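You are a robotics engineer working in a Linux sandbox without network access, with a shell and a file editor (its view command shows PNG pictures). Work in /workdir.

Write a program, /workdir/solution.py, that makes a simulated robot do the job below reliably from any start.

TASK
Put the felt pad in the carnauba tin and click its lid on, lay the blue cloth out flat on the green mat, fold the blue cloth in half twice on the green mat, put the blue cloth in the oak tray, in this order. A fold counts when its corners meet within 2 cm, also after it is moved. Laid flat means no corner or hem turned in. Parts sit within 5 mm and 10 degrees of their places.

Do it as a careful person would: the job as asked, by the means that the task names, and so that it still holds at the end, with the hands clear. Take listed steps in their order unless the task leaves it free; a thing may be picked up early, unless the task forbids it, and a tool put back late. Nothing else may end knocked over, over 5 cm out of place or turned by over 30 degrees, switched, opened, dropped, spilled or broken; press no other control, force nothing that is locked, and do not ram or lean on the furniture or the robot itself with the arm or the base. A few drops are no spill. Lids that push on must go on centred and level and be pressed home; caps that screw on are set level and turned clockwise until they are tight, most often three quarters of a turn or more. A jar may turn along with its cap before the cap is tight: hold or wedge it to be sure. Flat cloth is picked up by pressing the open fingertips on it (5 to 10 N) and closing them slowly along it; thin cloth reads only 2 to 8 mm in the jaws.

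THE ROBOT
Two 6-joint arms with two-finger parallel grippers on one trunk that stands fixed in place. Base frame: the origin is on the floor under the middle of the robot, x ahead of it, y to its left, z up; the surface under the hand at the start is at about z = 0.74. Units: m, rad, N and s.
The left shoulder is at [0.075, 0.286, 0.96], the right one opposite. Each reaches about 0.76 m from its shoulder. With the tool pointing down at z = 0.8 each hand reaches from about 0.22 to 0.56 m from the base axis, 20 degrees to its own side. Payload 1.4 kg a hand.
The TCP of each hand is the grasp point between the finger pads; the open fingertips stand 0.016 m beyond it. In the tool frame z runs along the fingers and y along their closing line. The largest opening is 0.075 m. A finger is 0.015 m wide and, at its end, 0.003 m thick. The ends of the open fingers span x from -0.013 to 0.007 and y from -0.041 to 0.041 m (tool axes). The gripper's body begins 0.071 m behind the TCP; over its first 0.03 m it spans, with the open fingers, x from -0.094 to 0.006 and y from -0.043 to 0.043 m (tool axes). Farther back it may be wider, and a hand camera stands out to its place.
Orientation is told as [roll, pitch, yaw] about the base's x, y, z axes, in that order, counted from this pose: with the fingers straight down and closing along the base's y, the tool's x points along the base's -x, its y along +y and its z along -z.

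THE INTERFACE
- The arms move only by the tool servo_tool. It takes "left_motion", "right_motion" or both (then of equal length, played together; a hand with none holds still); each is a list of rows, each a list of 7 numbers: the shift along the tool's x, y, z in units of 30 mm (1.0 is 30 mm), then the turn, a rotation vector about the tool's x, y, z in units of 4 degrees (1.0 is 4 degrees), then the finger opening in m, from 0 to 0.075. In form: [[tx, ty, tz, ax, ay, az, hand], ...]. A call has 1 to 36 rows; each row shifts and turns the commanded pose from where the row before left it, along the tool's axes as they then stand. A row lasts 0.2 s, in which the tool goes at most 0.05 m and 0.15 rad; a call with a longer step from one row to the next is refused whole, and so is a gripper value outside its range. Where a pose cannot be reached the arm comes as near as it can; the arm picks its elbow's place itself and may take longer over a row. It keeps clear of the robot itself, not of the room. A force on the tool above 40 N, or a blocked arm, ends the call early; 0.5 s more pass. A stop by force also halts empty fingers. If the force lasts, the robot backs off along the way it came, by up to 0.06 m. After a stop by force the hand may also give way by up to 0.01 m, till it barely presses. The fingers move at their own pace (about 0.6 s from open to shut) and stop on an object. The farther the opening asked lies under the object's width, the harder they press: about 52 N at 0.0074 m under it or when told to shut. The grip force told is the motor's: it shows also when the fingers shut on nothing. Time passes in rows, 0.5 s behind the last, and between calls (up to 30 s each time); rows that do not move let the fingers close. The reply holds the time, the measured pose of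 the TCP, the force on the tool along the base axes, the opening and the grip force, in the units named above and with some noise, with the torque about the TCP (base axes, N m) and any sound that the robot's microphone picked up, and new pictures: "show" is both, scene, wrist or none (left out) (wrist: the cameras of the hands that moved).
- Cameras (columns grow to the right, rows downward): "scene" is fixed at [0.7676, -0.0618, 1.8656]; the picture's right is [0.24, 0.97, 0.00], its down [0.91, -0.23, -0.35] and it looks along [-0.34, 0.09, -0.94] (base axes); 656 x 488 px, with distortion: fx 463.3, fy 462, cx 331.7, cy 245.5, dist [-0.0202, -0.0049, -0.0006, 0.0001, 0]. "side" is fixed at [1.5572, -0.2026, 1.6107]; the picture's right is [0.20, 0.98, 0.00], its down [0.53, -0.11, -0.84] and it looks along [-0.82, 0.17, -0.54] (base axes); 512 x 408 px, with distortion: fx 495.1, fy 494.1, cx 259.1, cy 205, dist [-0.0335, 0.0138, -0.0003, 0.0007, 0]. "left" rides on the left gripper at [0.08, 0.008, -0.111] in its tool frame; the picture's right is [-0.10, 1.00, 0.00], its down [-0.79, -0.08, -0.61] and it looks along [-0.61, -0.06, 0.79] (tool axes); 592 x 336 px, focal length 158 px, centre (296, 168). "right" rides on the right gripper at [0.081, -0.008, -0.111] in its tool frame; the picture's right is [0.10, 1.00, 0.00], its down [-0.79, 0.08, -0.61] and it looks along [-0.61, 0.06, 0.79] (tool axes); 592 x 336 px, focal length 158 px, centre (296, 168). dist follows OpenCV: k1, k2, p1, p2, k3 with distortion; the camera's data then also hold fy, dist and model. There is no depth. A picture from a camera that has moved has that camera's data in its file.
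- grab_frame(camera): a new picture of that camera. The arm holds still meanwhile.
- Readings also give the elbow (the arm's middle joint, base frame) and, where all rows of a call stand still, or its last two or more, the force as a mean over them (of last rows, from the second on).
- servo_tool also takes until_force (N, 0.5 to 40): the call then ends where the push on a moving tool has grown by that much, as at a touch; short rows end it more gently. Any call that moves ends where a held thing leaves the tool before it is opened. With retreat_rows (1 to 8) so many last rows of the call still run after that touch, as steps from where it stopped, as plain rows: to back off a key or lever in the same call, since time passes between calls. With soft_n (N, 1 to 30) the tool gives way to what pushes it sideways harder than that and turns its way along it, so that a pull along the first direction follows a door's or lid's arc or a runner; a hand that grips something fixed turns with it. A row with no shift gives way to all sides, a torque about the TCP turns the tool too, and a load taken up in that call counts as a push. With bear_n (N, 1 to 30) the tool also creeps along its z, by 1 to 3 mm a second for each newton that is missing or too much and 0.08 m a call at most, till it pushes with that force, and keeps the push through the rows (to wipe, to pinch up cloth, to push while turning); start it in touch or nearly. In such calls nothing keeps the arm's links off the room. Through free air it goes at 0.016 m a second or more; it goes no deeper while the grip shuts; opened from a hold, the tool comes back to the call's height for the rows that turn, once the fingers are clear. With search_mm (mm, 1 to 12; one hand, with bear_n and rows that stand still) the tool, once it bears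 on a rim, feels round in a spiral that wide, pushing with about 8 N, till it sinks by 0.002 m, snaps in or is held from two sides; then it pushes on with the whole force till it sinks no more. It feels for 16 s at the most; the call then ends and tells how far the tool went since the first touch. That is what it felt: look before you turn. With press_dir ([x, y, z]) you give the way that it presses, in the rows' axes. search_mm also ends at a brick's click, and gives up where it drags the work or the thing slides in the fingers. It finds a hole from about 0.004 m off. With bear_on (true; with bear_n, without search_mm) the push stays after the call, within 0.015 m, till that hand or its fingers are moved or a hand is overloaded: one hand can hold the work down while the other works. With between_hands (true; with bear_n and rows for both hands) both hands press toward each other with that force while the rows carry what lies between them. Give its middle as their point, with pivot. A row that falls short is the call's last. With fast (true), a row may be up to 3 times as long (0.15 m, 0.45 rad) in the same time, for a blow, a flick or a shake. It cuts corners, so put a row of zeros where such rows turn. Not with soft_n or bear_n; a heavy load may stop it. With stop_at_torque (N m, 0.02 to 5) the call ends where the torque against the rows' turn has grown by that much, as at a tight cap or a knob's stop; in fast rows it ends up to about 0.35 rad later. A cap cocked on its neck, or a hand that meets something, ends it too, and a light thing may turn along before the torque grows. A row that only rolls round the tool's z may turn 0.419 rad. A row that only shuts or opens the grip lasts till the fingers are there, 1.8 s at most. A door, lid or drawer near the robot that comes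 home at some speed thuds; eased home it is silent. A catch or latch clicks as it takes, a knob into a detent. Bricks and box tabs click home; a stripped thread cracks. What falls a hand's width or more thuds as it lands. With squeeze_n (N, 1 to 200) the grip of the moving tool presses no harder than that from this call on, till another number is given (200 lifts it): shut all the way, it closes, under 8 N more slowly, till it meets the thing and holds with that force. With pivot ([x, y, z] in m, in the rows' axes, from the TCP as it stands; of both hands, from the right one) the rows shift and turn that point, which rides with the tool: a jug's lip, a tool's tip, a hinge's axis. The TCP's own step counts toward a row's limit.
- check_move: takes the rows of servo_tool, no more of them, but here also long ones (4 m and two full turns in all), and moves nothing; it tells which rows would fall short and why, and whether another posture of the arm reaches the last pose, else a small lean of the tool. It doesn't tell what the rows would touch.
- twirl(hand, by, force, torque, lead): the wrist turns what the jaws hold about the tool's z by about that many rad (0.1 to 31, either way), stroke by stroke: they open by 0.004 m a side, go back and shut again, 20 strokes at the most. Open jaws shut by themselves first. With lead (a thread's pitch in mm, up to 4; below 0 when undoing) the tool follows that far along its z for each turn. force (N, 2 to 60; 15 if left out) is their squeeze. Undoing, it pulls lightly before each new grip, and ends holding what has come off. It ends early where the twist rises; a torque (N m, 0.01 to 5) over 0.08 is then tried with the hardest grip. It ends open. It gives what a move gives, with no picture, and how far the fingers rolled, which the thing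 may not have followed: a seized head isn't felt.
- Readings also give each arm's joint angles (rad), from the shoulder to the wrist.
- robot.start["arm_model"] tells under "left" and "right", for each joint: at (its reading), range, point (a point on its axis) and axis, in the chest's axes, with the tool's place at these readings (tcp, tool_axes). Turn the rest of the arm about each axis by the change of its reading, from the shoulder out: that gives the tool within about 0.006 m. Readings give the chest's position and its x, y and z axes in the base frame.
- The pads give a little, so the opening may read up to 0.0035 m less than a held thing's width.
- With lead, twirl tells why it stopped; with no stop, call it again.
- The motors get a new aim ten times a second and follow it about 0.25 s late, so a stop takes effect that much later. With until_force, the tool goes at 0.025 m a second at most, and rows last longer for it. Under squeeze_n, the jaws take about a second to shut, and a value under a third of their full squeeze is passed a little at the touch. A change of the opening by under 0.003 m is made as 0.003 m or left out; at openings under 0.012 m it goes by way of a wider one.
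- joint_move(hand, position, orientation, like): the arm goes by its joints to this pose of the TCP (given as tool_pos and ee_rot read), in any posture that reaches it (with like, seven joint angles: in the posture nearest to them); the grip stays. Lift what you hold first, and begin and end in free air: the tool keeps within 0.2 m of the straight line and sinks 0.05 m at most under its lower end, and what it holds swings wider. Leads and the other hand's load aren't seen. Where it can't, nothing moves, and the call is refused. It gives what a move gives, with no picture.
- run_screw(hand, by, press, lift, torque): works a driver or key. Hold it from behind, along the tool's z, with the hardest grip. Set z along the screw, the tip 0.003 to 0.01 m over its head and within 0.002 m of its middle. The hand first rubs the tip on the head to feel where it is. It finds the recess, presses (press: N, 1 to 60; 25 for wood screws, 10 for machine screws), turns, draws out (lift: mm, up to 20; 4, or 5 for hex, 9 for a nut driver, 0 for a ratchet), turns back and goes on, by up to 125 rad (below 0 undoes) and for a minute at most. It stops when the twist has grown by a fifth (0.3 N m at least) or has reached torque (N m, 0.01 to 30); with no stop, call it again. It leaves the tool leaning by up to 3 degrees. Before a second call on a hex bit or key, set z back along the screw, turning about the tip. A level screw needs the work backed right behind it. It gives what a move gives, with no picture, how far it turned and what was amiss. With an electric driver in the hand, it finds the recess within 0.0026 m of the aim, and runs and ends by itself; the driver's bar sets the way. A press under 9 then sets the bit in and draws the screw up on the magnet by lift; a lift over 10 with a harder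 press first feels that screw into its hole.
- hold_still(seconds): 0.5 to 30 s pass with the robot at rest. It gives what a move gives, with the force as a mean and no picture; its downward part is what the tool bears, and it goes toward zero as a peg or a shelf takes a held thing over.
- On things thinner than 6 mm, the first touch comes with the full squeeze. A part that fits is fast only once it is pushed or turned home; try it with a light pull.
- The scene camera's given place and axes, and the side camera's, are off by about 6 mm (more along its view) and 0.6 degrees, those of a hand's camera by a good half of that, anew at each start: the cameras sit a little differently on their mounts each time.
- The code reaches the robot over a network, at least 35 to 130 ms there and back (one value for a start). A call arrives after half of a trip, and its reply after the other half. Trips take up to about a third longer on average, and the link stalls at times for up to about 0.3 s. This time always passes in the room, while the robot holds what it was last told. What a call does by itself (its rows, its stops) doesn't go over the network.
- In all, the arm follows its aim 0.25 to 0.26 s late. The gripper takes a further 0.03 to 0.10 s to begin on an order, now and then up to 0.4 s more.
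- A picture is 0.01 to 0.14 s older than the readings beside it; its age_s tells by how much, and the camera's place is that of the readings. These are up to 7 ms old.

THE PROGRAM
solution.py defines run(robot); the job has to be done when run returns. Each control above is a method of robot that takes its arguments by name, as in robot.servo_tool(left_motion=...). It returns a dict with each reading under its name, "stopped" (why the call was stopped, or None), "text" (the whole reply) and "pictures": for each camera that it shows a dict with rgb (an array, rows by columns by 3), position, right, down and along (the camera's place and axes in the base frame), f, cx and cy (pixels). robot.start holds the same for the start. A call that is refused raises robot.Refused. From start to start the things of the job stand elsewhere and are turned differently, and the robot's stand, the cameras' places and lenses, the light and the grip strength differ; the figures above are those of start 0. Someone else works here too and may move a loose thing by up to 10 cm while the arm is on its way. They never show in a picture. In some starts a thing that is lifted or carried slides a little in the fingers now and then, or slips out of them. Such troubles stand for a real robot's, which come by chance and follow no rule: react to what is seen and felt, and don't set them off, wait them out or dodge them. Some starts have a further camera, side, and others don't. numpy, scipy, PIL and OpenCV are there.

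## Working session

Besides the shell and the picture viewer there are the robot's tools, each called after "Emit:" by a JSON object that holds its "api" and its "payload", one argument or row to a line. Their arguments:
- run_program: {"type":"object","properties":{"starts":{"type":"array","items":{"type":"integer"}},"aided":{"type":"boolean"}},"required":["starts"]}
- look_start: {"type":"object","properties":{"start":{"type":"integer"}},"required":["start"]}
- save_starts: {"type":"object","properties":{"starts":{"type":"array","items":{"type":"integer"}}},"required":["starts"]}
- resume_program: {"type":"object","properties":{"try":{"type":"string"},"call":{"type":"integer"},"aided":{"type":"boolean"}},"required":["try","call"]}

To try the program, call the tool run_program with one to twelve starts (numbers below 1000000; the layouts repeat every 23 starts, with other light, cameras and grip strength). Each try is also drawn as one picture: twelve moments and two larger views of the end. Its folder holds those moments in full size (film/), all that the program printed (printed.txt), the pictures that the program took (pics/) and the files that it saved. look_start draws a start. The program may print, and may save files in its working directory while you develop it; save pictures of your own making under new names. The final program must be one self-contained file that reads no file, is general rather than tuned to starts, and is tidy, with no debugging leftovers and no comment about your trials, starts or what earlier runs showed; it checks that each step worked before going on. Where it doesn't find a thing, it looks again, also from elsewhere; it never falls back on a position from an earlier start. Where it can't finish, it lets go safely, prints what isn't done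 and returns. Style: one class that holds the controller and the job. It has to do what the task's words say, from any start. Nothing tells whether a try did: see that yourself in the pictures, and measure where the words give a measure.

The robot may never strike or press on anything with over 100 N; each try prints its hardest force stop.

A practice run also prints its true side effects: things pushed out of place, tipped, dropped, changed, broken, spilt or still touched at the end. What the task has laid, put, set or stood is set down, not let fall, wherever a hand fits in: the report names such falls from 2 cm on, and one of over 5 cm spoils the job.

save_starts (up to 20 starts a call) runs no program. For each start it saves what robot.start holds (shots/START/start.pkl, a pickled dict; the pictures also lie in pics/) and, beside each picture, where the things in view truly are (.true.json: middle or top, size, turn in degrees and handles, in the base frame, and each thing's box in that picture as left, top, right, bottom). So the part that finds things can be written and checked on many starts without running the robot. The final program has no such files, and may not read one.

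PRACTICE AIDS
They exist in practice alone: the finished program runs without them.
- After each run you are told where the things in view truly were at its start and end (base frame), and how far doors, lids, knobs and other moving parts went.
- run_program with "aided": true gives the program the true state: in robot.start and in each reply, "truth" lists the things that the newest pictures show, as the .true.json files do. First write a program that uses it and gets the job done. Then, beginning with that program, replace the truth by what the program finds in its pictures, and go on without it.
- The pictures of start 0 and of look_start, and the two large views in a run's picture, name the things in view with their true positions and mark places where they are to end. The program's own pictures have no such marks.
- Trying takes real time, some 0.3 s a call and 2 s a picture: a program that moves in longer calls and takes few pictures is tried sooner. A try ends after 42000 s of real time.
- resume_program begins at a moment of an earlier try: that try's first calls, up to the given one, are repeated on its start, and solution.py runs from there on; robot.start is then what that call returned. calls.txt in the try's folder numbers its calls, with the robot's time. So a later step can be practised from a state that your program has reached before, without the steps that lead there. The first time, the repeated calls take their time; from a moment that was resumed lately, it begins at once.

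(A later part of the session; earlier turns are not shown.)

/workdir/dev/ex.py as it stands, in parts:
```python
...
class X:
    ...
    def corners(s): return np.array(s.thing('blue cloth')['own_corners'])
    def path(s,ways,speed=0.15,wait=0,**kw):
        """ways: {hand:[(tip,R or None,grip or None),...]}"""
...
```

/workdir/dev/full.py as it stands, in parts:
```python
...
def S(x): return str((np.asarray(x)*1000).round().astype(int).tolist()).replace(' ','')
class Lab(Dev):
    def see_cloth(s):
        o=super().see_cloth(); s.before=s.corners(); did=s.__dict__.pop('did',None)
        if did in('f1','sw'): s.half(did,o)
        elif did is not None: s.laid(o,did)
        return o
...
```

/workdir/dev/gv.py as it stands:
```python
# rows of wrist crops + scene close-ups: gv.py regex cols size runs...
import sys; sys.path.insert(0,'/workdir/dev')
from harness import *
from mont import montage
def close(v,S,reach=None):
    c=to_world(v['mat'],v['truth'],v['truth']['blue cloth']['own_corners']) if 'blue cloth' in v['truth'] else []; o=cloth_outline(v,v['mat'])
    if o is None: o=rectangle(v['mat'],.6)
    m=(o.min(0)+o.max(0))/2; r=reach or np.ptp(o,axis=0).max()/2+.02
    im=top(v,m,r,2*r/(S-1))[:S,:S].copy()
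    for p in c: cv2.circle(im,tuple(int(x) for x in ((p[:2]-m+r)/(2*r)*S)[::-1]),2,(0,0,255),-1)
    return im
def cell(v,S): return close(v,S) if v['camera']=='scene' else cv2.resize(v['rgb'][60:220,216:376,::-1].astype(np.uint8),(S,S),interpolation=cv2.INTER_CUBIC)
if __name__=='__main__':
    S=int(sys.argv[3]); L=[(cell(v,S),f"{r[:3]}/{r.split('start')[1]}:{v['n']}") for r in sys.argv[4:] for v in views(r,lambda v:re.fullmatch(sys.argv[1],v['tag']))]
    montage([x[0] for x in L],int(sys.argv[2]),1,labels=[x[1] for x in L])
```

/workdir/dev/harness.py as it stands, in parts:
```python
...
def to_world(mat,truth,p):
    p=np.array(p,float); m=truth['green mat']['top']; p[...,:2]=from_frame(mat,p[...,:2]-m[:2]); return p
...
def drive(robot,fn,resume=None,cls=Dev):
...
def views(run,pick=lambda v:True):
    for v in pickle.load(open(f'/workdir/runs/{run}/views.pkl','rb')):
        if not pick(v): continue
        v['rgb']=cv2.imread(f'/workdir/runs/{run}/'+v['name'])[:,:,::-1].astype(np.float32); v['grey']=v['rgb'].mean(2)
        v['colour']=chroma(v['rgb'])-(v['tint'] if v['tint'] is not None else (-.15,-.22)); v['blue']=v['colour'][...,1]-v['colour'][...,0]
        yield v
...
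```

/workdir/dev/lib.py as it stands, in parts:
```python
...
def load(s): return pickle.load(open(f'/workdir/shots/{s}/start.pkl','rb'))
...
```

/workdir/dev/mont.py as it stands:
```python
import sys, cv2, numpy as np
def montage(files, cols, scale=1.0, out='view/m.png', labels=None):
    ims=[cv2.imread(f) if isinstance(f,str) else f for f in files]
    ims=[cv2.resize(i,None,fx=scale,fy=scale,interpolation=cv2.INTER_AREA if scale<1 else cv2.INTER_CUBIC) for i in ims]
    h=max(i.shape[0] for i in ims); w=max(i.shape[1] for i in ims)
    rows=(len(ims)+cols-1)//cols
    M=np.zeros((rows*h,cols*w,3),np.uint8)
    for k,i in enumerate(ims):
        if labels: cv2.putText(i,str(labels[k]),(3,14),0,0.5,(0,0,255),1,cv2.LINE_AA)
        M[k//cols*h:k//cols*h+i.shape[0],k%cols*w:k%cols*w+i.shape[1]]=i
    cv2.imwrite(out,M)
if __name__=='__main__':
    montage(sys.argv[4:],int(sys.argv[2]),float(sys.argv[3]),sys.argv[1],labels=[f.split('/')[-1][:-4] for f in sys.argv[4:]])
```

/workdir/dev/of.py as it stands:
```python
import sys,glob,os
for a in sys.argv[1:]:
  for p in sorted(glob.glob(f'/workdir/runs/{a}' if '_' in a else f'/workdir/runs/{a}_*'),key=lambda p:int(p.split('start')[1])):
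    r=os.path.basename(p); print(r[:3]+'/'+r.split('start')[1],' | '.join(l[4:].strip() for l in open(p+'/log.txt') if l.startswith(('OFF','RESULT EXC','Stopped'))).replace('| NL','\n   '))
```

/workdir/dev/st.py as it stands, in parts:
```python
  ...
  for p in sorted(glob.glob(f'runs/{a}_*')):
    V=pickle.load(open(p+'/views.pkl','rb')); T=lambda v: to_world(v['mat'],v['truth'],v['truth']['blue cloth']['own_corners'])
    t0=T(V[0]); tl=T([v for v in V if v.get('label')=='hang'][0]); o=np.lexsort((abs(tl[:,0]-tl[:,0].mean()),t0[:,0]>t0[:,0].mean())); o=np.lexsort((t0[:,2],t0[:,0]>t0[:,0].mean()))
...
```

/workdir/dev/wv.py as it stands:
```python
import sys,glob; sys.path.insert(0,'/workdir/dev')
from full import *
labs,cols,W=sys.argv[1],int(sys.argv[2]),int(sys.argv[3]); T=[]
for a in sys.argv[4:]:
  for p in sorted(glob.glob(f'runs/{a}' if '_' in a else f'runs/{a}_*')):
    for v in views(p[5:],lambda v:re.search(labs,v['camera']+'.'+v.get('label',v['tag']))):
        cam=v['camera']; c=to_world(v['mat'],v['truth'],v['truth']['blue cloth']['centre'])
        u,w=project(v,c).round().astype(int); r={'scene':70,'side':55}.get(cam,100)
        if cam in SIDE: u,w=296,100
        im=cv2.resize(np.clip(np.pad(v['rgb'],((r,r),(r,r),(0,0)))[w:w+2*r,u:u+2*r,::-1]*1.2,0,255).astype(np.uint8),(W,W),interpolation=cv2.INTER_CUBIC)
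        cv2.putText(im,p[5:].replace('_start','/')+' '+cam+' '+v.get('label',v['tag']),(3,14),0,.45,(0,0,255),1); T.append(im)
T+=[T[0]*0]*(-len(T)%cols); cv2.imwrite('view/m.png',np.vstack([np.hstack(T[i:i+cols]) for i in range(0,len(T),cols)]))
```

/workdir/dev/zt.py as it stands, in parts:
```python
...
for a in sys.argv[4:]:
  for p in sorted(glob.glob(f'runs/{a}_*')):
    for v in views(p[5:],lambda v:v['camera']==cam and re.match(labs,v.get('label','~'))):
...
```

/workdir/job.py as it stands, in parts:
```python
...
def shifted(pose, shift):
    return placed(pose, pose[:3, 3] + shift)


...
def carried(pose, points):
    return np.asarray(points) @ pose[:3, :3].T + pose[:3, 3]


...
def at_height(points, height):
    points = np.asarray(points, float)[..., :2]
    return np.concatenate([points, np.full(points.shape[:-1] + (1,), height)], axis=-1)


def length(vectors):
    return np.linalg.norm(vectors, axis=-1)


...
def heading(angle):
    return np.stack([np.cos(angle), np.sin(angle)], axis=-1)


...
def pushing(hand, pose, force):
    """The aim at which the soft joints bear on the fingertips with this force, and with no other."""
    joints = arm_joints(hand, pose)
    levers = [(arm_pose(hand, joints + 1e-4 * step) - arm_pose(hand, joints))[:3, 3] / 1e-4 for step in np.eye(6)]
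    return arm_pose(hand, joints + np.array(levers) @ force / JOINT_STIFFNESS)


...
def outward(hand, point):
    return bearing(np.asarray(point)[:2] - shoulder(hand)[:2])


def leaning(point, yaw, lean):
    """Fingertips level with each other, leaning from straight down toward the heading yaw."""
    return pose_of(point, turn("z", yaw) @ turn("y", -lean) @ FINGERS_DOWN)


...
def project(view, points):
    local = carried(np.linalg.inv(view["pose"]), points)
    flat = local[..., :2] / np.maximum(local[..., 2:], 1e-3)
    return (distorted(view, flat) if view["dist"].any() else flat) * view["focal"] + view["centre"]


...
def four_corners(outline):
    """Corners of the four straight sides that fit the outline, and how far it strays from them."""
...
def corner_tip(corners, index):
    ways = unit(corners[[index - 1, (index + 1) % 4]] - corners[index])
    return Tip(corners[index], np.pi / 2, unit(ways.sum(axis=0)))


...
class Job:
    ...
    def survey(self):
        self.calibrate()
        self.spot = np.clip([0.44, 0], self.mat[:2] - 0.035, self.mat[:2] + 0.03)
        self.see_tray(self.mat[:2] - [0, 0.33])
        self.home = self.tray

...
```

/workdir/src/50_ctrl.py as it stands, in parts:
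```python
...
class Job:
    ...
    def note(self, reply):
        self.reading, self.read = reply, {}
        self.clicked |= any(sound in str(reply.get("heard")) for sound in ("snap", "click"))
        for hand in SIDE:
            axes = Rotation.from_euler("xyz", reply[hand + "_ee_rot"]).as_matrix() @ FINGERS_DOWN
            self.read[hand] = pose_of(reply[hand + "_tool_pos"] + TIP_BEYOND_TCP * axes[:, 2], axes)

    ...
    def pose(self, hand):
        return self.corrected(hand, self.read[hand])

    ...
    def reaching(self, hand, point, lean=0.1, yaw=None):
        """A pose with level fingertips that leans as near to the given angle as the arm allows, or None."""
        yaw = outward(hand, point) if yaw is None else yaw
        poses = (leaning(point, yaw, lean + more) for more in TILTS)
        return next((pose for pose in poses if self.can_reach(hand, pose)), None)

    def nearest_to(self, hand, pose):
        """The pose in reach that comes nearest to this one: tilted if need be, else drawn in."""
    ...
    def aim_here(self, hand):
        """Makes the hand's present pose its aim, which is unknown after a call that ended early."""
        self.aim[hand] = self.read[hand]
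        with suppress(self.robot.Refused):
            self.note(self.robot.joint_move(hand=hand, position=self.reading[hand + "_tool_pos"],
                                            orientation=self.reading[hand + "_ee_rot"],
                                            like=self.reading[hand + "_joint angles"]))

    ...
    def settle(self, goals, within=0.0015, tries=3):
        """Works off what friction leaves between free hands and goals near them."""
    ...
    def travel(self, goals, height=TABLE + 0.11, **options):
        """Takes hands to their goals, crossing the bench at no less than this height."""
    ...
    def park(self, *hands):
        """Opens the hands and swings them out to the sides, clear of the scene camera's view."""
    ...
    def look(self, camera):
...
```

```bash
cd /workdir; for s in 0 1 2 3 5 6 7 11 12 16 21; do echo -n "069/$s "; python3 - <<E
import pickle
V=pickle.load(open('runs/069_start$s/views.pkl','rb'))
print(' '.join(v['tag'] for v in V if v['camera']=='scene' and v['tag'] not in('views_of','calibrate')))
E
done; ls runs | sed -n '/^099/,/^112/p' | tr '\n' ' '; python3 dev/of.py 099 100 | cut -c1-700;  python3 dev/gv.py '[alSH]' 10 150 098_start100 098_start103 098_start106 098_start108
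```

```text
069/0 see_cloth H a a l S f1 sw f2 see_cloth H a a H a a a l S S a l S S a l S S H a a l a l S S a l S S
069/1 see_cloth H a a H a a l S S f1 sw f2 see_cloth H H a H a a a H a a a a l a l a H a a H
069/2 see_cloth H a H H a H a H H a a a l a a a l H a a
069/3 see_cloth H a l a H a H a a H a l S S a l H a l a l S S a
069/5 see_cloth H a a a l S S f1 sw f2 see_cloth H H a a a l a l H a H a a a a a a H a a
069/6 see_cloth H a a H a a l a l S S a l S S f1 sw f2 see_cloth H H a a a a a a a l H a l a l S a l S a l H
069/7 see_cloth H a l a l a l a l S S f1 sw f2 see_cloth H H H H H H a a l S S a l S S f1 sw f2
069/11 see_cloth H a a l S f1 sw f2 see_cloth H a H a a H a a l S S f1 sw f2 see_cloth H a a l a a a a a H a a a l a l S S a l S S H a
069/12 see_cloth H a a H a a l a l S S a l S S a H a a H a H a H
069/16 see_cloth H a a a l a l H a a a a l H a a l a a a
069/21 see_cloth H a a a H a a a l S S f1 sw f2 see_cloth H a a a H a H a a a H a a l a l a l a H
099_start102 100_start102 101_start107 102_start102 103_start104 104_start11 105_start5 106_start102 107_start102 108_start102 109_start102 110_start11 111_start11 112_start5 099/102 f3 [22,20,-19,-19] | back [4,3,-5,-5] | f6 [22,20,-18,-18] | back [5,3,-4,-4] | f9 [22,20,-19,-19] | back [6,4,-4,-4]
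100/102 nip [32,29,-27,-29] | nip [129,131,141,137] w4.7 g4 | hang [143,143,155,142] w4.7 g5 | laid [136,136,146,141] w4.8 g5 | #261 tw saw 29 =27 [6,24,12]
```

View /workdir/view/m.png

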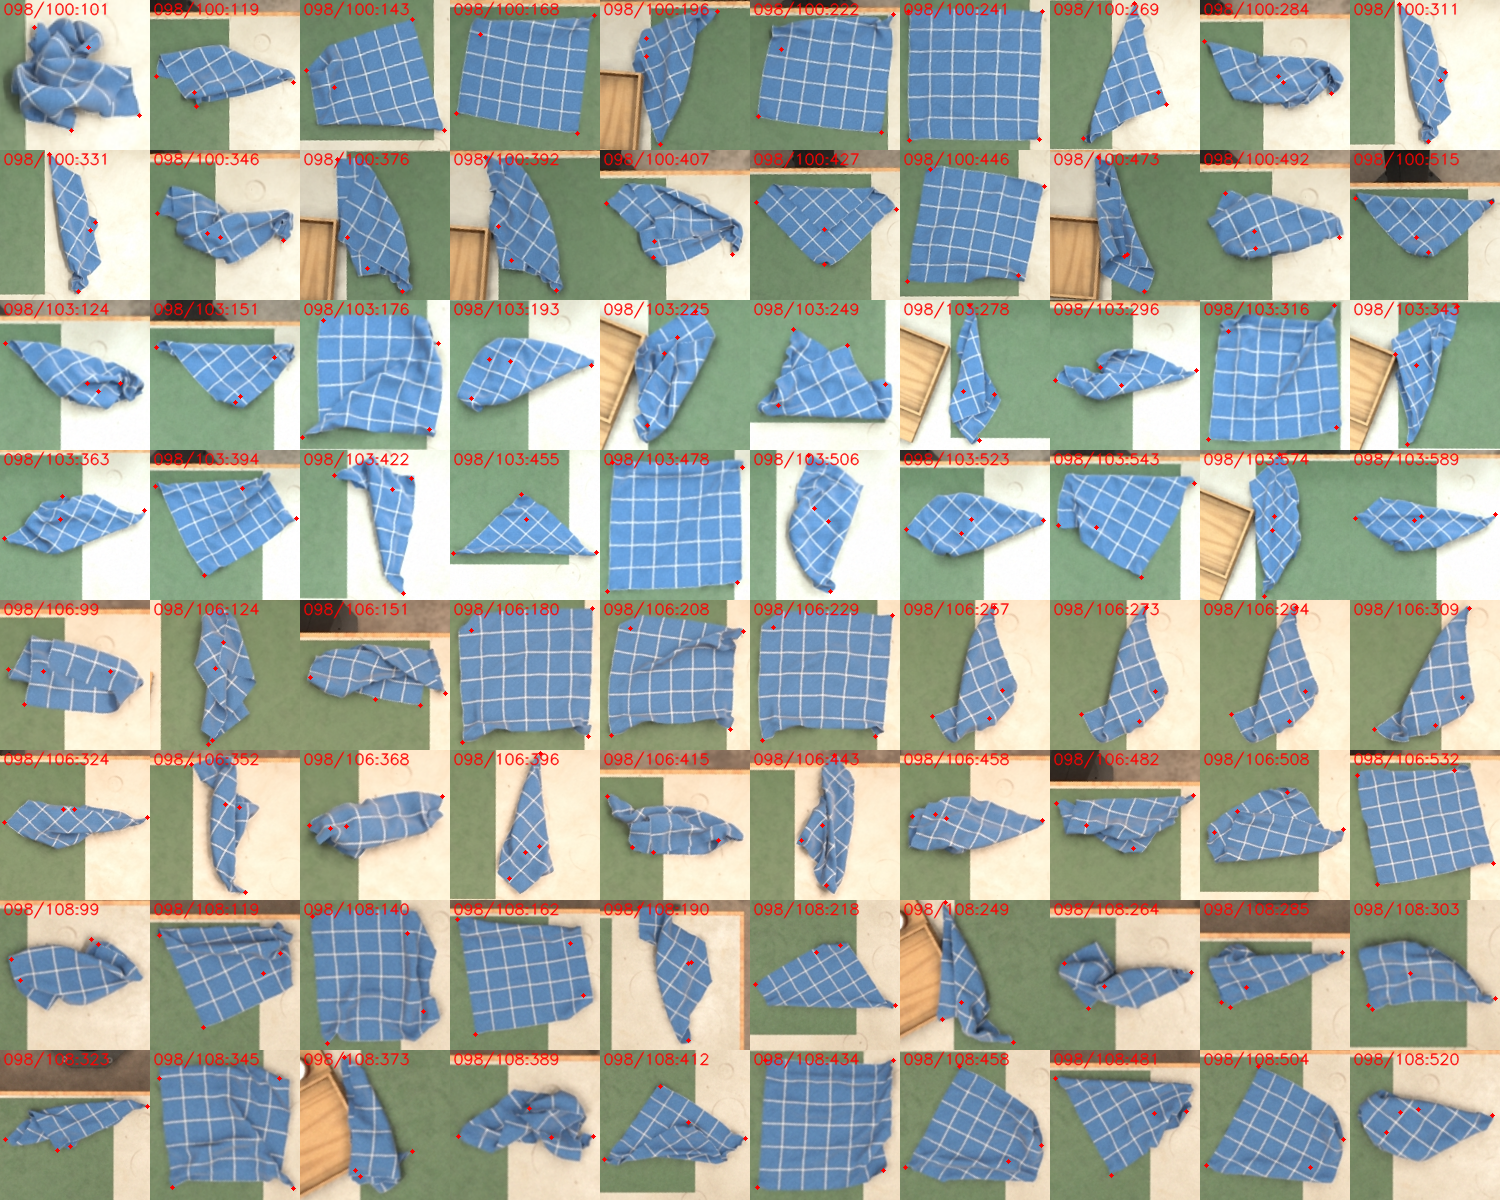

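```bash
cd /workdir; grep grab_frame runs/147_start200/calls.txt | awk '{printf "%s@%s ",$1,$2}'; echo; ls runs/147_start200/pics/*.png | wc -l
cat > dev/kn.py <<'E'
from full import *
def peek(j,hand,place,tag,yaws=(0,),h=.012,back=.03):
    for y in yaws:
        a=outward(hand,place)+y; p=j.nearest_to(hand,leaning(at_height(place-back*heading(a),TABLE+h+.012),a,.6))
        j.travel({hand:p},opening=OPEN,rest=1,height=TABLE+.05); j.look(hand,'ar'); j.views[-1]['label']=tag
def first(j):
    j.survey(); c=four_corners(j.see_cloth())[0]; print('OFF',S(c),S(j.corners()))
    peek(j,'right',c[1],'knot',(-.8,0,.8)); j.park()
E
cat > solution.py <<'E'
import sys; sys.path.insert(0,'/workdir/dev')
from kn import *
def run(robot): drive(robot,first,cls=Lab)
E
```

```text
1@0.1 2@0.3 4@4.5 6@9.7 7@9.8 9@12.8 10@13.0 12@16.1 13@16.3 15@18.9 16@19.0 18@21.6 19@21.7 21@26.9 22@27.8 24@31.0 26@34.0 28@38.5 35@47.0 43@55.6 45@58.6 47@62.2 55@71.3 69@88.5 81@106.5 82@107.5 98@144.6 117@188.9 137@235.6 156@276.6 179@320.5 195@354.8 214@392.7 233@432.6 239@448.1 245@465.8 262@502.4 280@540.0 296@572.1 315@610.9 340@655.6 358@688.4 377@727.2 394@760.6 418@805.3 444@859.0 462@898.6 482@947.5 483@947.7 494@967.7 
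54
```

Emit:
{"api": "resume_program", "payload": {
  "try": "147_start200",
  "call": 239,
  "aided": true
}}

```text
start 200: the program ran to its end; ended at 487 s after 28 calls; force stops 0; side effects: none; picture: runs/153_start200/film.png
truly, at the start (base frame, m): felt pad middle [0.563, -0.334, 0.757], turned -63.0 degrees; carnauba tin lid middle [0.472, -0.453, 0.765], turned -153.0 degrees; blue cloth middle [0.628, 0.244, 0.757], its own corners [[0.571, 0.268, 0.741], [0.553, 0.182, 0.758], [0.742, 0.267, 0.741], [0.665, 0.367, 0.741]], 27% lying open; green mat top [0.57, -0.13, 0.74], turned -90.0 degrees; oak tray top [0.591, -0.342, 0.748], turned -63.0 degrees; carnauba wax tin middle [0.43, -0.368, 0.769], turned -63.0 degrees; oak tray middle [0.554, -0.361, 0.756], turned -63.0 degrees
truly, at the end (base frame, m): felt pad middle [0.408, -0.49, 0.777], turned -70.0 degrees; carnauba tin lid middle [0.409, -0.49, 0.787], turned -156.0 degrees; blue cloth middle [0.528, -0.106, 0.742], its own corners [[0.69, 0.059, 0.741], [0.37, 0.051, 0.75], [0.366, -0.265, 0.741], [0.666, -0.236, 0.751]], 97% lying open; green mat top [0.57, -0.13, 0.74], turned -90.0 degrees; oak tray top [0.569, -0.458, 0.748], turned -61.0 degrees; carnauba wax tin middle [0.409, -0.49, 0.769], turned -63.0 degrees; oak tray middle [0.532, -0.479, 0.756], turned -61.0 degrees
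 real 35 cpu 3
```

```bash
cd /workdir; python3 dev/of.py 153; python3 dev/wv.py 'knot' 3 500 153
```

```text
153/200 [[353,-290],[675,-290],[675,36],[353,31]] [[676,37,741],[356,28,750],[353,-288,741],[653,-258,751]]
```

View /workdir/view/m.png

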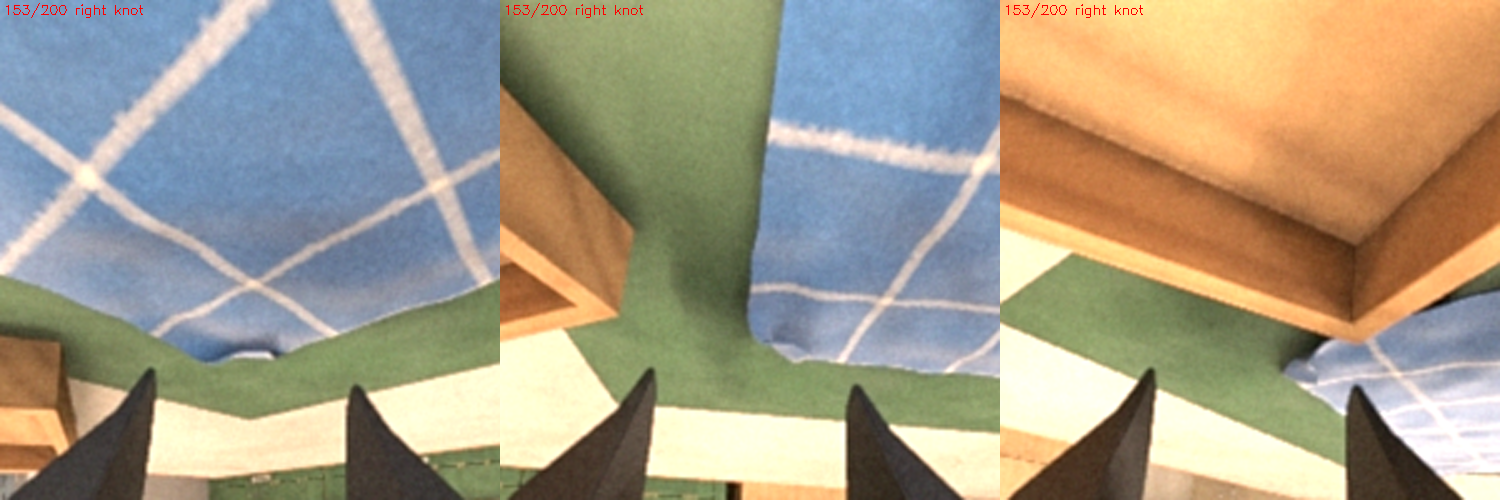

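```bash
cd /workdir; cat > dev/zc.py <<'E'
import sys,glob; sys.path.insert(0,'/workdir/dev')
from full import *
# zoom on the cloth's corner nearest to the hand (or given index)
labs,cols,W=sys.argv[1],int(sys.argv[2]),int(sys.argv[3]); T=[]
for a in sys.argv[4:]:
  for p in sorted(glob.glob(f'runs/{a}' if '_' in a else f'runs/{a}_*')):
    for v in views(p[5:],lambda v:re.search(labs,v['camera']+'.'+v.get('label',v['tag']))):
        cam=v['camera']; t=to_world(v['mat'],v['truth'],v['truth']['blue cloth']['own_corners'])
        c=v.get('at'); c=t[length(t-v['hands'][cam][:3,3]).argmin()] if c is None else c
        u,w=project(v,c).round().astype(int); r=int(np.clip(.045*v['focal'][0]/carried(np.linalg.inv(v['pose']),c)[2],15,100))
        u,w=np.clip(u,0,v['rgb'].shape[1]),np.clip(w,0,v['rgb'].shape[0])
        im=cv2.resize(np.clip(np.pad(v['rgb'],((r,r),(r,r),(0,0)))[w:w+2*r,u:u+2*r,::-1]*1.1,0,255).astype(np.uint8),(W,W),interpolation=cv2.INTER_CUBIC)
        cv2.putText(im,p[5:].replace('_start','/')+':%d '%v['n']+cam[0]+' '+v.get('label',v['tag']),(3,14),0,.45,(0,0,255),1); T.append(im)
T+=[T[0]*0]*(-len(T)%cols); cv2.imwrite('view/m.png',np.vstack([np.hstack(T[i:i+cols]) for i in range(0,len(T),cols)]))
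E
python3 dev/zc.py knot 3 400 153; python3 -c "
import pickle
V=pickle.load(open('/workdir/runs/153_start200/views.pkl','rb')); print(V[-1]['truth']['blue cloth'])"
```

```text
{'name': 'blue cloth', 'centre': [0.528, -0.106, 0.742], 'corners': [[0.366, -0.265, 0.741], [0.688, -0.241, 0.741], [0.69, 0.059, 0.741], [0.37, 0.051, 0.75]], 'top_z': 0.752, 'own_corners': [[0.69, 0.059, 0.741], [0.37, 0.051, 0.75], [0.366, -0.265, 0.741], [0.666, -0.236, 0.751]], 'lies_open': 0.97}
```

View /workdir/view/m.png

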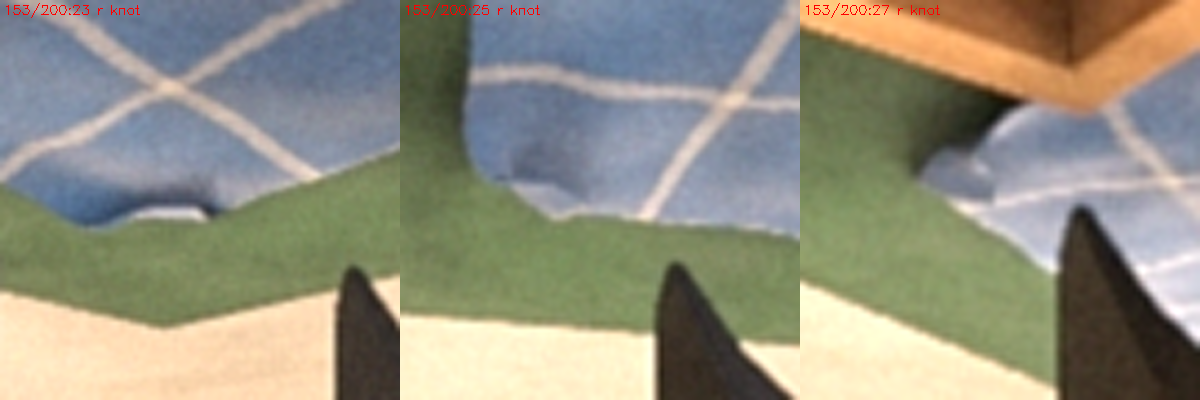

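```bash
cd /workdir; cat >> dev/kn.py <<'E'
def again(j):
    j.note(j.robot.start); j.aim=dict(j.read)
    for h in SIDE: j.aim_here(h)
def near(j,p): t=j.corners(); return t[length(t[:,:2]-p).argmin()]
def cure(j):
    again(j); c=four_corners(j.see_cloth())[0]; t=corner_tip(c,1)
    P=lambda h,d,z: j.reaching(h,at_height(t.place+d*t.inward,TABLE+z))
    pin=P('left',.3,0); j.travel({'left':shifted(pin,.02*UP),'right':P('right',.07,.03)},opening=0.); j.go('left',pin,pushing('left',pin,-15*UP),rows=2)
    for f in (0,3,8):
        j.go('right',P('right',.07,.03)); j.settle({'right':P('right',.07,.012)})
        z=.004*(f==0); j.go('right',*[pushing('right',P('right',d,z),-f*UP) for d in np.linspace(.07,-.01,9)],speed=.05)
        j.go('right',shifted(j.pose('right'),.03*UP)); j.look('right','ar'); j.views[-1]['label']='f%d'%f; print('OFF',f,S(near(j,t.place)-at_height(t.place,TABLE)))
    j.go('left',shifted(pin,.03*UP)); j.see_cloth(); j.views[-1]['tag']='S'
E
cat > solution.py <<'E'
import sys; sys.path.insert(0,'/workdir/dev')
from kn import *
def run(robot): drive(robot,cure,resume=('153_start200',28),cls=Lab)
E
```

```text
(no output)
```

Emit:
{"api": "resume_program", "payload": {
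  "try": "147_start200",
  "call": 239,
  "aided": true
}}

```text
start 200: the program ran to its end; ended at 489 s after 28 calls; force stops 0; side effects: none; picture: runs/154_start200/film.png
truly, at the start (base frame, m): felt pad middle [0.563, -0.334, 0.757], turned -63.0 degrees; carnauba tin lid middle [0.472, -0.453, 0.765], turned -153.0 degrees; blue cloth middle [0.628, 0.244, 0.757], its own corners [[0.571, 0.268, 0.741], [0.553, 0.182, 0.758], [0.742, 0.267, 0.741], [0.665, 0.367, 0.741]], 27% lying open; green mat top [0.57, -0.13, 0.74], turned -90.0 degrees; oak tray top [0.591, -0.342, 0.748], turned -63.0 degrees; carnauba wax tin middle [0.43, -0.368, 0.769], turned -63.0 degrees; oak tray middle [0.554, -0.361, 0.756], turned -63.0 degrees
truly, at the end (base frame, m): carnauba tin lid middle [0.409, -0.49, 0.787], turned -156.0 degrees; blue cloth middle [0.539, -0.106, 0.743], its own corners [[0.688, 0.052, 0.741], [0.373, 0.036, 0.75], [0.412, -0.275, 0.741], [0.702, -0.242, 0.76]], 88% lying open; green mat top [0.57, -0.13, 0.74], turned -90.0 degrees; oak tray top [0.569, -0.458, 0.748], turned -61.0 degrees; carnauba wax tin middle [0.409, -0.49, 0.769], turned -63.0 degrees; oak tray middle [0.532, -0.479, 0.756], turned -61.0 degrees
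 real 97 cpu 1
```

```bash
cd /workdir; python3 dev/of.py 154; grep '^#' runs/154*/log.txt | cut -c1-200; python3 dev/zc.py 'right.f' 3 400 154
```

```text
154/200 0 [1,10,20] | 3 [8,15,21] | 8 [20,26,20]
#29 t449+0.8 aim_here l[0.178 0.546 0.975] F[0 0 1] w75.0 g0 
#30 t450+0.8 aim_here r[ 0.181 -0.551  0.978] F[0 0 0] w75.0 g0 
#32 t456+6.3 cure l[ 0.461 -0.082  0.765] F[0 0 1] w0.0 g39 r[ 0.627 -0.241  0.774] F[-4  0  0] w0.0 g42 
#33 t457+1.4 cure l[ 0.459 -0.078  0.741] F[-3  1 14] w0.0 g39 
#34 t458+0.9 cure r[ 0.627 -0.242  0.774] F[-1 -1  1] w0.0 g42 
#35 t459+1.0 settle r[ 0.626 -0.242  0.755] F[-2  0  0] w0.0 g42 
#36 t460+1.1 settle r[ 0.625 -0.241  0.752] F[-1  1  0] w0.0 g41 
#37 t464+3.6 cure r[ 0.683 -0.294  0.746] F[-2  1  1] w0.0 g42 
#38 t465+0.8 cure r[ 0.682 -0.294  0.768] F[2 0 0] w0.0 g41 
#40 t466+1.2 cure r[ 0.624 -0.243  0.764] F[-4 -2  0] w0.0 g42 
#41 t467+1.0 settle r[ 0.626 -0.241  0.764] F[-2  0  0] w0.0 g42 
#42 t468+1.0 settle r[ 0.626 -0.24   0.755] F[1 0 0] w0.0 g41 
#43 t469+1.1 settle r[ 0.626 -0.24   0.752] F[2 1 0] w0.0 g42 
#44 t472+2.9 cure r[ 0.673 -0.278  0.745] F[-3  2  5] w0.0 g42 
#45 t473+1.0 cure r[ 0.667 -0.276  0.762] F[-1 -1 -1] w0.0 g42 
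#47 t474+1.2 cure r[ 0.626 -0.241  0.766] F[ 4  2 -1] w0.0 g42 
#48 t475+1.0 settle r[ 0.624 -0.241  0.758] F[0 0 1] w0.0 g42 
#49 t476+1.0 settle r[ 0.625 -0.24   0.754] F[-1  0  0] w0.0 g41 
#50 t477+1.1 settle r[ 0.625 -0.241  0.752] F[-2  0  0] w0.0 g42 
#51 t481+3.7 cure r[ 0.656 -0.261  0.742] F[-9  3 14] w0.0 g41 
#52 t482+1.2 cure r[ 0.65  -0.258  0.76 ] F[ 1  0 -2] w0.0 g42 
#54 t484+1.4 cure l[ 0.457 -0.075  0.757] F[-2  3 -1] w0.0 g39 
#55 t489+5.4 park l[0.181 0.548 0.976] F[ 0 -1 -1] w74.4 g0 r[ 0.183 -0.551  0.982] F[ 0 -1  0] w74.9 g0 
```

View /workdir/view/m.png

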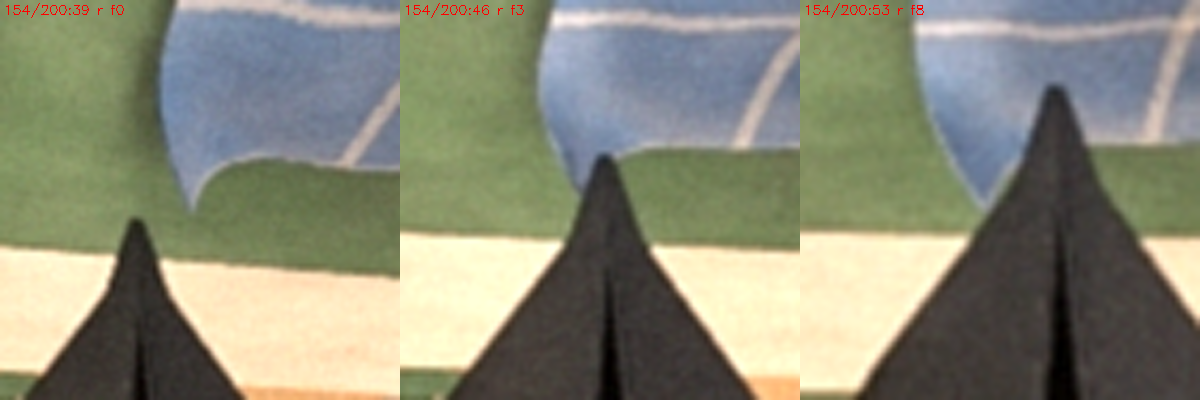

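```bash
cd /workdir; cat > /tmp/z.py <<'E'
import sys,glob; sys.path.insert(0,'/workdir/dev')
from full import *
for p in sorted(glob.glob('runs/06[89]_*')+glob.glob('runs/098_*')):
    out=[]
    for v in pickle.load(open(p+'/views.pkl','rb')):
        t=v['truth'].get('blue cloth')
        if v['camera']=='scene' and t and t.get('lies_open',0)>.9: out.append(v['tag'][0]+S(np.array(t['own_corners'])[:,2]-.74))
    print(p[5:],*out[:11])
E
python3 /tmp/z.py
cat >> dev/kn.py <<'E'
def iron(j):
    again(j); c=four_corners(j.see_cloth())[0]; t=corner_tip(c,1)
    P=lambda h,d,z: j.reaching(h,at_height(t.place+d*t.inward,TABLE+z))
    def see(f): j.look('right','ar'); j.views[-1]['label']='f%s'%f; print('OFF',f,S(near(j,t.place)-at_height(t.place,TABLE)))
    j.travel({'right':P('right',.07,.03)},opening=0.); j.settle({'right':P('right',.07,.012)})
    j.go('right',*[P('right',d,.005) for d in np.linspace(.07,-.01,9)],speed=.05); j.go('right',shifted(j.pose('right'),.04*UP)); see('s')
    for d,sec in ((.012,.5),(.012,20),(.03,.5),(.03,20)):
        j.go('right',P('right',d+.02,.04)); j.settle({'right':P('right',d+.02,.012)}); j.settle({'right':P('right',d,.008)})
        j.go('right',pushing('right',P('right',d,0),-10*UP),rows=2); j.robot.hold_still(seconds=sec); see('p'); j.go('right',P('right',d,0),P('right',d,.04),rest=2); see(sec)
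E
sed -i 's/cure/iron/' solution.py
```

```text
068_start0 s[1,2,8,3]
068_start1 s[3,1,7,1]
068_start11 s[3,1,8,14] s[3,2,5,15]
068_start12
068_start16 s[12,5,7,1] s[14,4,1,1] s[15,4,2,1]
068_start2 s[1,1,7,8] s[1,1,8,3]
068_start21 s[12,5,1,1] s[12,5,1,1]
068_start3 s[6,1,16,4] s[4,1,15,2]
068_start4 s[8,1,1,1] s[5,1,1,1]
068_start5 s[12,1,1,1] s[7,1,4,1]
068_start6 s[1,24,6,1] s[5,1,8,1]
068_start7 s[12,1,11,1] s[12,1,9,1]
069_start0 a[1,7,1,3] l[10,5,1,9] S[4,5,1,2] a[10,7,1,1] l[12,1,3,7] S[6,1,2,5] S[6,1,1,4] l[9,1,4,5] S[6,1,4,5] S[6,1,3,4] a[10,1,2,4]
069_start1 l[10,3,7,1] S[7,9,7,1] S[7,9,6,1]
069_start11 S[6,1,6,10] l[7,9,3,5] S[6,8,2,5] S[7,5,1,2] S[1,1,5,1] S[1,1,6,3] S[3,1,5,4] S[2,1,5,4]
069_start12 l[8,4,4,1] a[7,1,4,1] l[7,1,20,1] S[8,1,8,1] l[7,1,10,5] S[7,1,4,4] S[8,1,5,2]
069_start16
069_start2
069_start21 a[13,16,9,1] l[13,5,19,1] S[11,1,19,1] S[9,1,18,1] l[19,3,6,1] l[20,17,6,1]
069_start3 l[1,10,6,9] S[1,7,5,9] S[1,7,5,9] a[1,7,6,5] S[17,9,4,8] S[17,9,5,6]
069_start4
069_start5 a[6,1,1,4] l[3,4,7,2] S[6,4,7,2] S[4,1,5,4] a[20,21,7,1] a[14,1,5,1] a[1,4,12,1]
069_start6 l[1,1,8,5] S[1,1,7,1] S[2,1,6,2] a[1,1,11,1] l[1,1,9,5] S[1,1,8,2] S[3,1,5,3] a[10,1,2,6] l[7,2,14,15] S[7,1,2,14]
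069_start7 a[14,1,8,1] l[2,1,9,1] S[10,1,5,1] S[8,1,5,1] l[16,1,6,10] S[8,1,7,9] S[7,1,2,9] l[10,1,4,1] S[6,1,4,2] S[6,1,2,2]
098_start100 a[10,1,7,1]
098_start101
098_start102 a[2,1,1,12] l[1,1,8,10] S[6,1,3,9] S[2,1,3,12]
098_start103
098_start104 a[1,1,11,1] l[1,1,9,1] S[1,1,8,1] S[1,1,8,1]
098_start105
098_start106
098_start107 a[2,1,11,22] l[1,1,5,8] S[1,1,4,1]
098_start108
098_start109
098_start110 a[2,1,1,4] a[8,16,17,7]
098_start111
```

Emit:
{"api": "resume_program", "payload": {
  "try": "147_start200",
  "call": 239,
  "aided": true
}}

```text
start 200: the program ran to its end; ended at 534 s after 47 calls; force stops 2, the hardest at 55 N; side effects: none; picture: runs/155_start200/film.png
truly, at the start (base frame, m): felt pad middle [0.563, -0.334, 0.757], turned -63.0 degrees; carnauba tin lid middle [0.472, -0.453, 0.765], turned -153.0 degrees; blue cloth middle [0.628, 0.244, 0.757], its own corners [[0.571, 0.268, 0.741], [0.553, 0.182, 0.758], [0.742, 0.267, 0.741], [0.665, 0.367, 0.741]], 27% lying open; green mat top [0.57, -0.13, 0.74], turned -90.0 degrees; oak tray top [0.591, -0.342, 0.748], turned -63.0 degrees; carnauba wax tin middle [0.43, -0.368, 0.769], turned -63.0 degrees; oak tray middle [0.554, -0.361, 0.756], turned -63.0 degrees
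truly, at the end (base frame, m): carnauba tin lid middle [0.409, -0.49, 0.787], turned -156.0 degrees; blue cloth middle [0.538, -0.114, 0.742], its own corners [[0.697, 0.052, 0.741], [0.378, 0.041, 0.751], [0.377, -0.275, 0.741], [0.693, -0.257, 0.761]], 97% lying open; green mat top [0.57, -0.13, 0.74], turned -90.0 degrees; oak tray top [0.569, -0.458, 0.748], turned -61.0 degrees; oak tray middle [0.532, -0.479, 0.756], turned -61.0 degrees; carnauba wax tin middle [0.409, -0.49, 0.769], turned -63.0 degrees
 real 162 cpu 1
```

```bash
cd /workdir; python3 dev/of.py 155; python3 dev/zc.py 'right.f' 5 280 155
```

```text
155/200 s [2,8,21] | p [4,6,18] | 0.5 [3,10,21] | p [3,10,21] | 20 [6,11,21] | p [6,12,22] | 0.5 [6,11,21] | p [6,11,21] | 20 [6,11,21]
```

View /workdir/view/m.png

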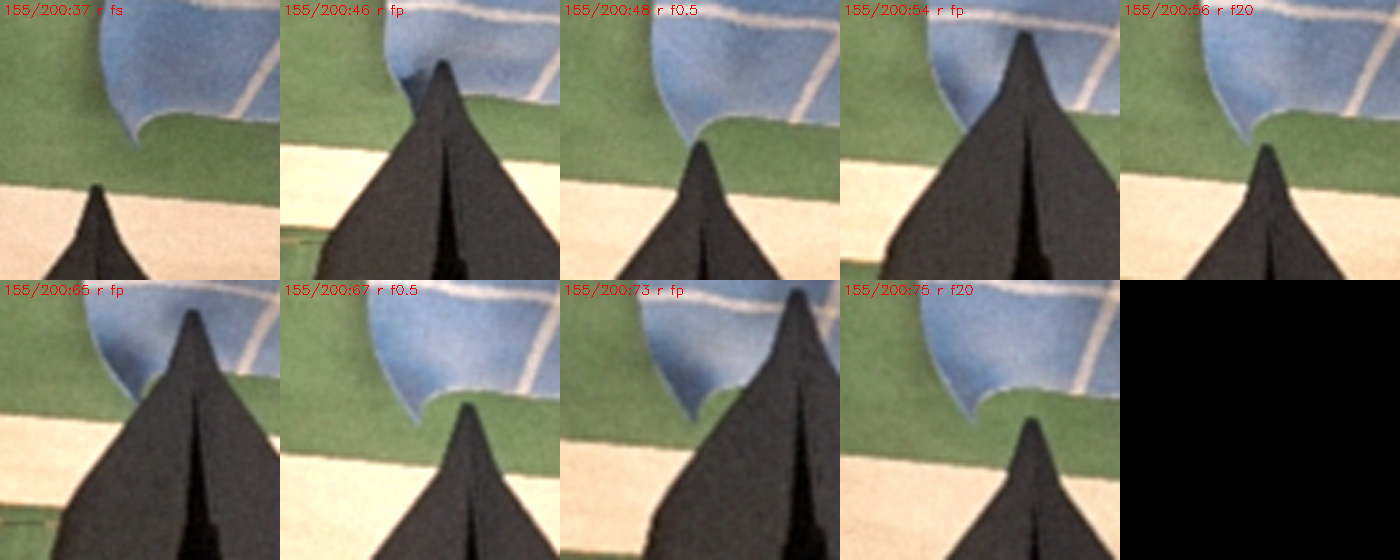

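```bash
cd /workdir; grep '^#' runs/155*/log.txt | cut -c1-260 | sed -n 3,34p
```

```text
#32 t455+5.1 iron r[ 0.624 -0.241  0.775] F[-4  0  0] w0.0 g39 
#33 t456+1.0 settle r[ 0.626 -0.241  0.755] F[1 1 0] w0.0 g39 
#34 t457+1.0 settle r[ 0.625 -0.241  0.753] F[-1  0  0] w0.0 g39 
#35 t460+3.5 iron r[ 0.681 -0.296  0.747] F[0 1 0] w0.0 g39 
#36 t461+1.0 iron r[ 0.681 -0.296  0.78 ] F[ 4  0 -2] w0.0 g39 
#38 t462+1.0 iron r[ 0.653 -0.271  0.776] F[5 1 0] w0.0 g39 
#39 t463+1.0 settle r[ 0.654 -0.267  0.767] F[ 0 -2  0] w0.0 g39 
#40 t464+1.0 settle r[ 0.651 -0.267  0.751] F[0 0 0] w0.0 g39 
#41 t465+1.0 settle r[ 0.651 -0.267  0.751] F[-1  0 -1] w0.0 g39 
#42 t466+1.1 settle r[ 0.664 -0.276  0.748] F[-2  0  1] w0.0 g39 
#43 t468+1.0 settle r[ 0.667 -0.282  0.748] F[-2  1  0] w0.0 g39 
#44 t469+1.2 iron r[ 0.663 -0.281  0.743] F[-3  0 13] w0.0 g39 
#47 t472+2.9 iron r[ 0.661 -0.283  0.769] F[6 0 0] w0.0 g38 
#49 t473+1.0 iron r[ 0.653 -0.27   0.784] F[-3  0  1] w0.0 g39 
#50 t474+1.2 iron r[ 0.639 -0.273  0.748] F[0 0 0] w0.0 g38 stopped in row 3 (right hand): the force on the tool passed its limit at 49 N (the readings are from after the stop); the commanded pose is now the measured one stops so far: 1, the hardest at 49 N
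#51 t475+0.8 aim_here l[0.178 0.546 0.976] F[0 1 0] w75.0 g0  stops so far: 1, the hardest at 49 N
#52 t476+0.9 aim_here r[ 0.64  -0.273  0.748] F[2 1 0] w0.0 g39  stops so far: 1, the hardest at 49 N
#55 t498+22.2 iron r[ 0.665 -0.278  0.774] F[1 0 0] w0.0 g39  stops so far: 1, the hardest at 49 N
#57 t499+0.9 iron r[ 0.638 -0.256  0.776] F[-6 -1  0] w0.0 g40  stops so far: 1, the hardest at 49 N
#58 t500+1.1 settle r[ 0.641 -0.254  0.762] F[ 0 -1  1] w0.0 g40  stops so far: 1, the hardest at 49 N
#59 t501+1.0 settle r[ 0.641 -0.254  0.754] F[1 0 0] w0.0 g39  stops so far: 1, the hardest at 49 N
#60 t502+1.0 settle r[ 0.638 -0.256  0.749] F[4 0 0] w0.0 g39  stops so far: 1, the hardest at 49 N
#61 t503+1.1 settle r[ 0.652 -0.264  0.751] F[-3  0  0] w0.0 g39  stops so far: 1, the hardest at 49 N
#62 t504+1.0 settle r[ 0.653 -0.269  0.748] F[-2  0  0] w0.0 g39  stops so far: 1, the hardest at 49 N
#63 t505+1.1 iron r[ 0.65  -0.267  0.743] F[-3  0 12] w0.0 g39  stops so far: 1, the hardest at 49 N
#66 t508+2.9 iron r[ 0.653 -0.268  0.773] F[1 0 0] w0.0 g39  stops so far: 1, the hardest at 49 N
#68 t509+1.0 iron r[ 0.644 -0.255  0.786] F[-4 -1  0] w0.0 g39  stops so far: 1, the hardest at 49 N
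#69 t510+1.2 iron r[ 0.628 -0.259  0.748] F[ 1 -1  0] w0.0 g39 stopped in row 3 (right hand): the force on the tool passed its limit at 55 N (the readings are from after the stop); the commanded pose is now the measured one stops so far: 2, the hardest at 55 N
#70 t511+0.9 aim_here l[0.178 0.546 0.976] F[ 1 -1  0] w75.0 g0  stops so far: 2, the hardest at 55 N
#71 t512+0.8 aim_here r[ 0.628 -0.259  0.748] F[1 0 0] w0.0 g39  stops so far: 2, the hardest at 55 N
#74 t534+22.2 iron r[ 0.654 -0.267  0.777] F[ 1 -1  0] w0.0 g39  stops so far: 2, the hardest at 55 N
```

```bash
cd /workdir; for r in runs/098_* runs/069_* runs/068_*; do echo "$r $(tail -c 30 $r/printed.txt | tr '\n' ' ') $(tail -1 $r/calls.txt) $(stat -c %y $r/job_used.py | cut -c12-19) $(stat -c %y $r/log.txt | cut -c12-19)"; done; uptime; nproc
```

```text
runs/098_start100  real 2432 cpu 22  527 992.8 s grab_frame 20:34:21 21:14:53
runs/098_start101  real 1847 cpu 23  555 944.5 s grab_frame 20:34:21 21:05:08
runs/098_start102  real 1135 cpu 11  301 496.0 s grab_frame 20:34:21 20:53:17
runs/098_start103  real 2483 cpu 19  601 1028.3 s grab_frame 20:34:44 21:16:07
runs/098_start104  real 1987 cpu 16  447 802.0 s grab_frame 20:34:43 21:07:50
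runs/098_start105  real 30 cpu 4  27 32.0 s grab_frame 20:34:44 20:35:14
runs/098_start106  real 2368 cpu 22  543 1011.0 s grab_frame 20:34:43 21:14:11
runs/098_start107  real 1926 cpu 17  440 815.0 s grab_frame 20:34:43 21:06:49
runs/098_start108  real 2577 cpu 27  533 1007.5 s grab_frame 20:34:20 21:17:17
runs/098_start109  real 396 cpu 8  141 222.2 s grab_frame 20:34:40 20:41:16
runs/098_start110  real 2351 cpu 18  530 955.5 s grab_frame 20:34:21 21:13:32
runs/098_start111  real 2376 cpu 24  550 998.1 s grab_frame 20:34:21 21:13:57
runs/069_start0 t lie flat') real 4251 cpu 20  579 1462.0 s grab_frame 09:46:10 10:57:01
runs/069_start1 t lie flat') real 4236 cpu 21  571 1358.2 s grab_frame 09:46:10 10:56:46
runs/069_start11 t lie flat') real 5537 cpu 27  786 1892.6 s grab_frame 09:46:10 11:18:27
runs/069_start12 t lie flat') real 3178 cpu 18  435 1069.2 s grab_frame 09:46:30 10:39:28
runs/069_start16 t lie flat') real 3065 cpu 18  424 967.4 s grab_frame 09:46:32 10:37:37
runs/069_start2 t lie flat') real 3086 cpu 19  407 933.6 s grab_frame 09:46:31 10:37:57
runs/069_start21 t lie flat') real 4646 cpu 24  641 1492.4 s grab_frame 09:46:29 11:03:55
runs/069_start3 t lie flat') real 3114 cpu 19  458 1053.5 s grab_frame 09:46:10 10:38:04
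runs/069_start4 d not slide') real 331 cpu 11  196 272.7 s grab_frame 09:46:28 09:51:59
runs/069_start5 t lie flat') real 4504 cpu 23  576 1367.9 s grab_frame 09:46:10 11:01:14
runs/069_start6 t lie flat') real 4896 cpu 24  680 1682.0 s grab_frame 09:46:32 11:08:07
runs/069_start7  real 3965 cpu 19  526 1293.4 s grab_frame 09:46:08 10:52:13
runs/068_start0 t is empty') real 1525 cpu 13  249 579.2 s grab_frame 09:08:35 09:34:00
runs/068_start1  real 911 cpu 5  157 349.8 s grab_frame 09:09:04 09:24:15
runs/068_start11  real 720 cpu 6  150 272.0 s grab_frame 09:09:03 09:21:03
runs/068_start12 ot lie flat') real 1313 cpu 9  305 624.7 s grab_frame 09:09:00 09:30:53
runs/068_start16  real 1549 cpu 11  285 620.6 s grab_frame 09:09:03 09:34:52
runs/068_start2  real 1818 cpu 10  330 694.3 s grab_frame 09:08:35 09:38:53
runs/068_start21  real 906 cpu 7  169 357.1 s grab_frame 09:08:36 09:23:42
runs/068_start3  real 1202 cpu 7  237 475.0 s grab_frame 09:09:04 09:29:06
runs/068_start4  real 1043 cpu 7  191 387.8 s grab_frame 09:09:01 09:26:24
runs/068_start5  real 1172 cpu 6  172 406.7 s grab_frame 09:08:36 09:28:08
runs/068_start6 ot lie flat') real 1465 cpu 9  273 604.8 s grab_frame 09:08:35 09:33:00
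runs/068_start7  real 1134 cpu 7  194 424.4 s grab_frame 09:08:33 09:27:26
 05:38:09 up  9:10,  0 users,  load average: 0.07, 0.02, 0.00
2
```

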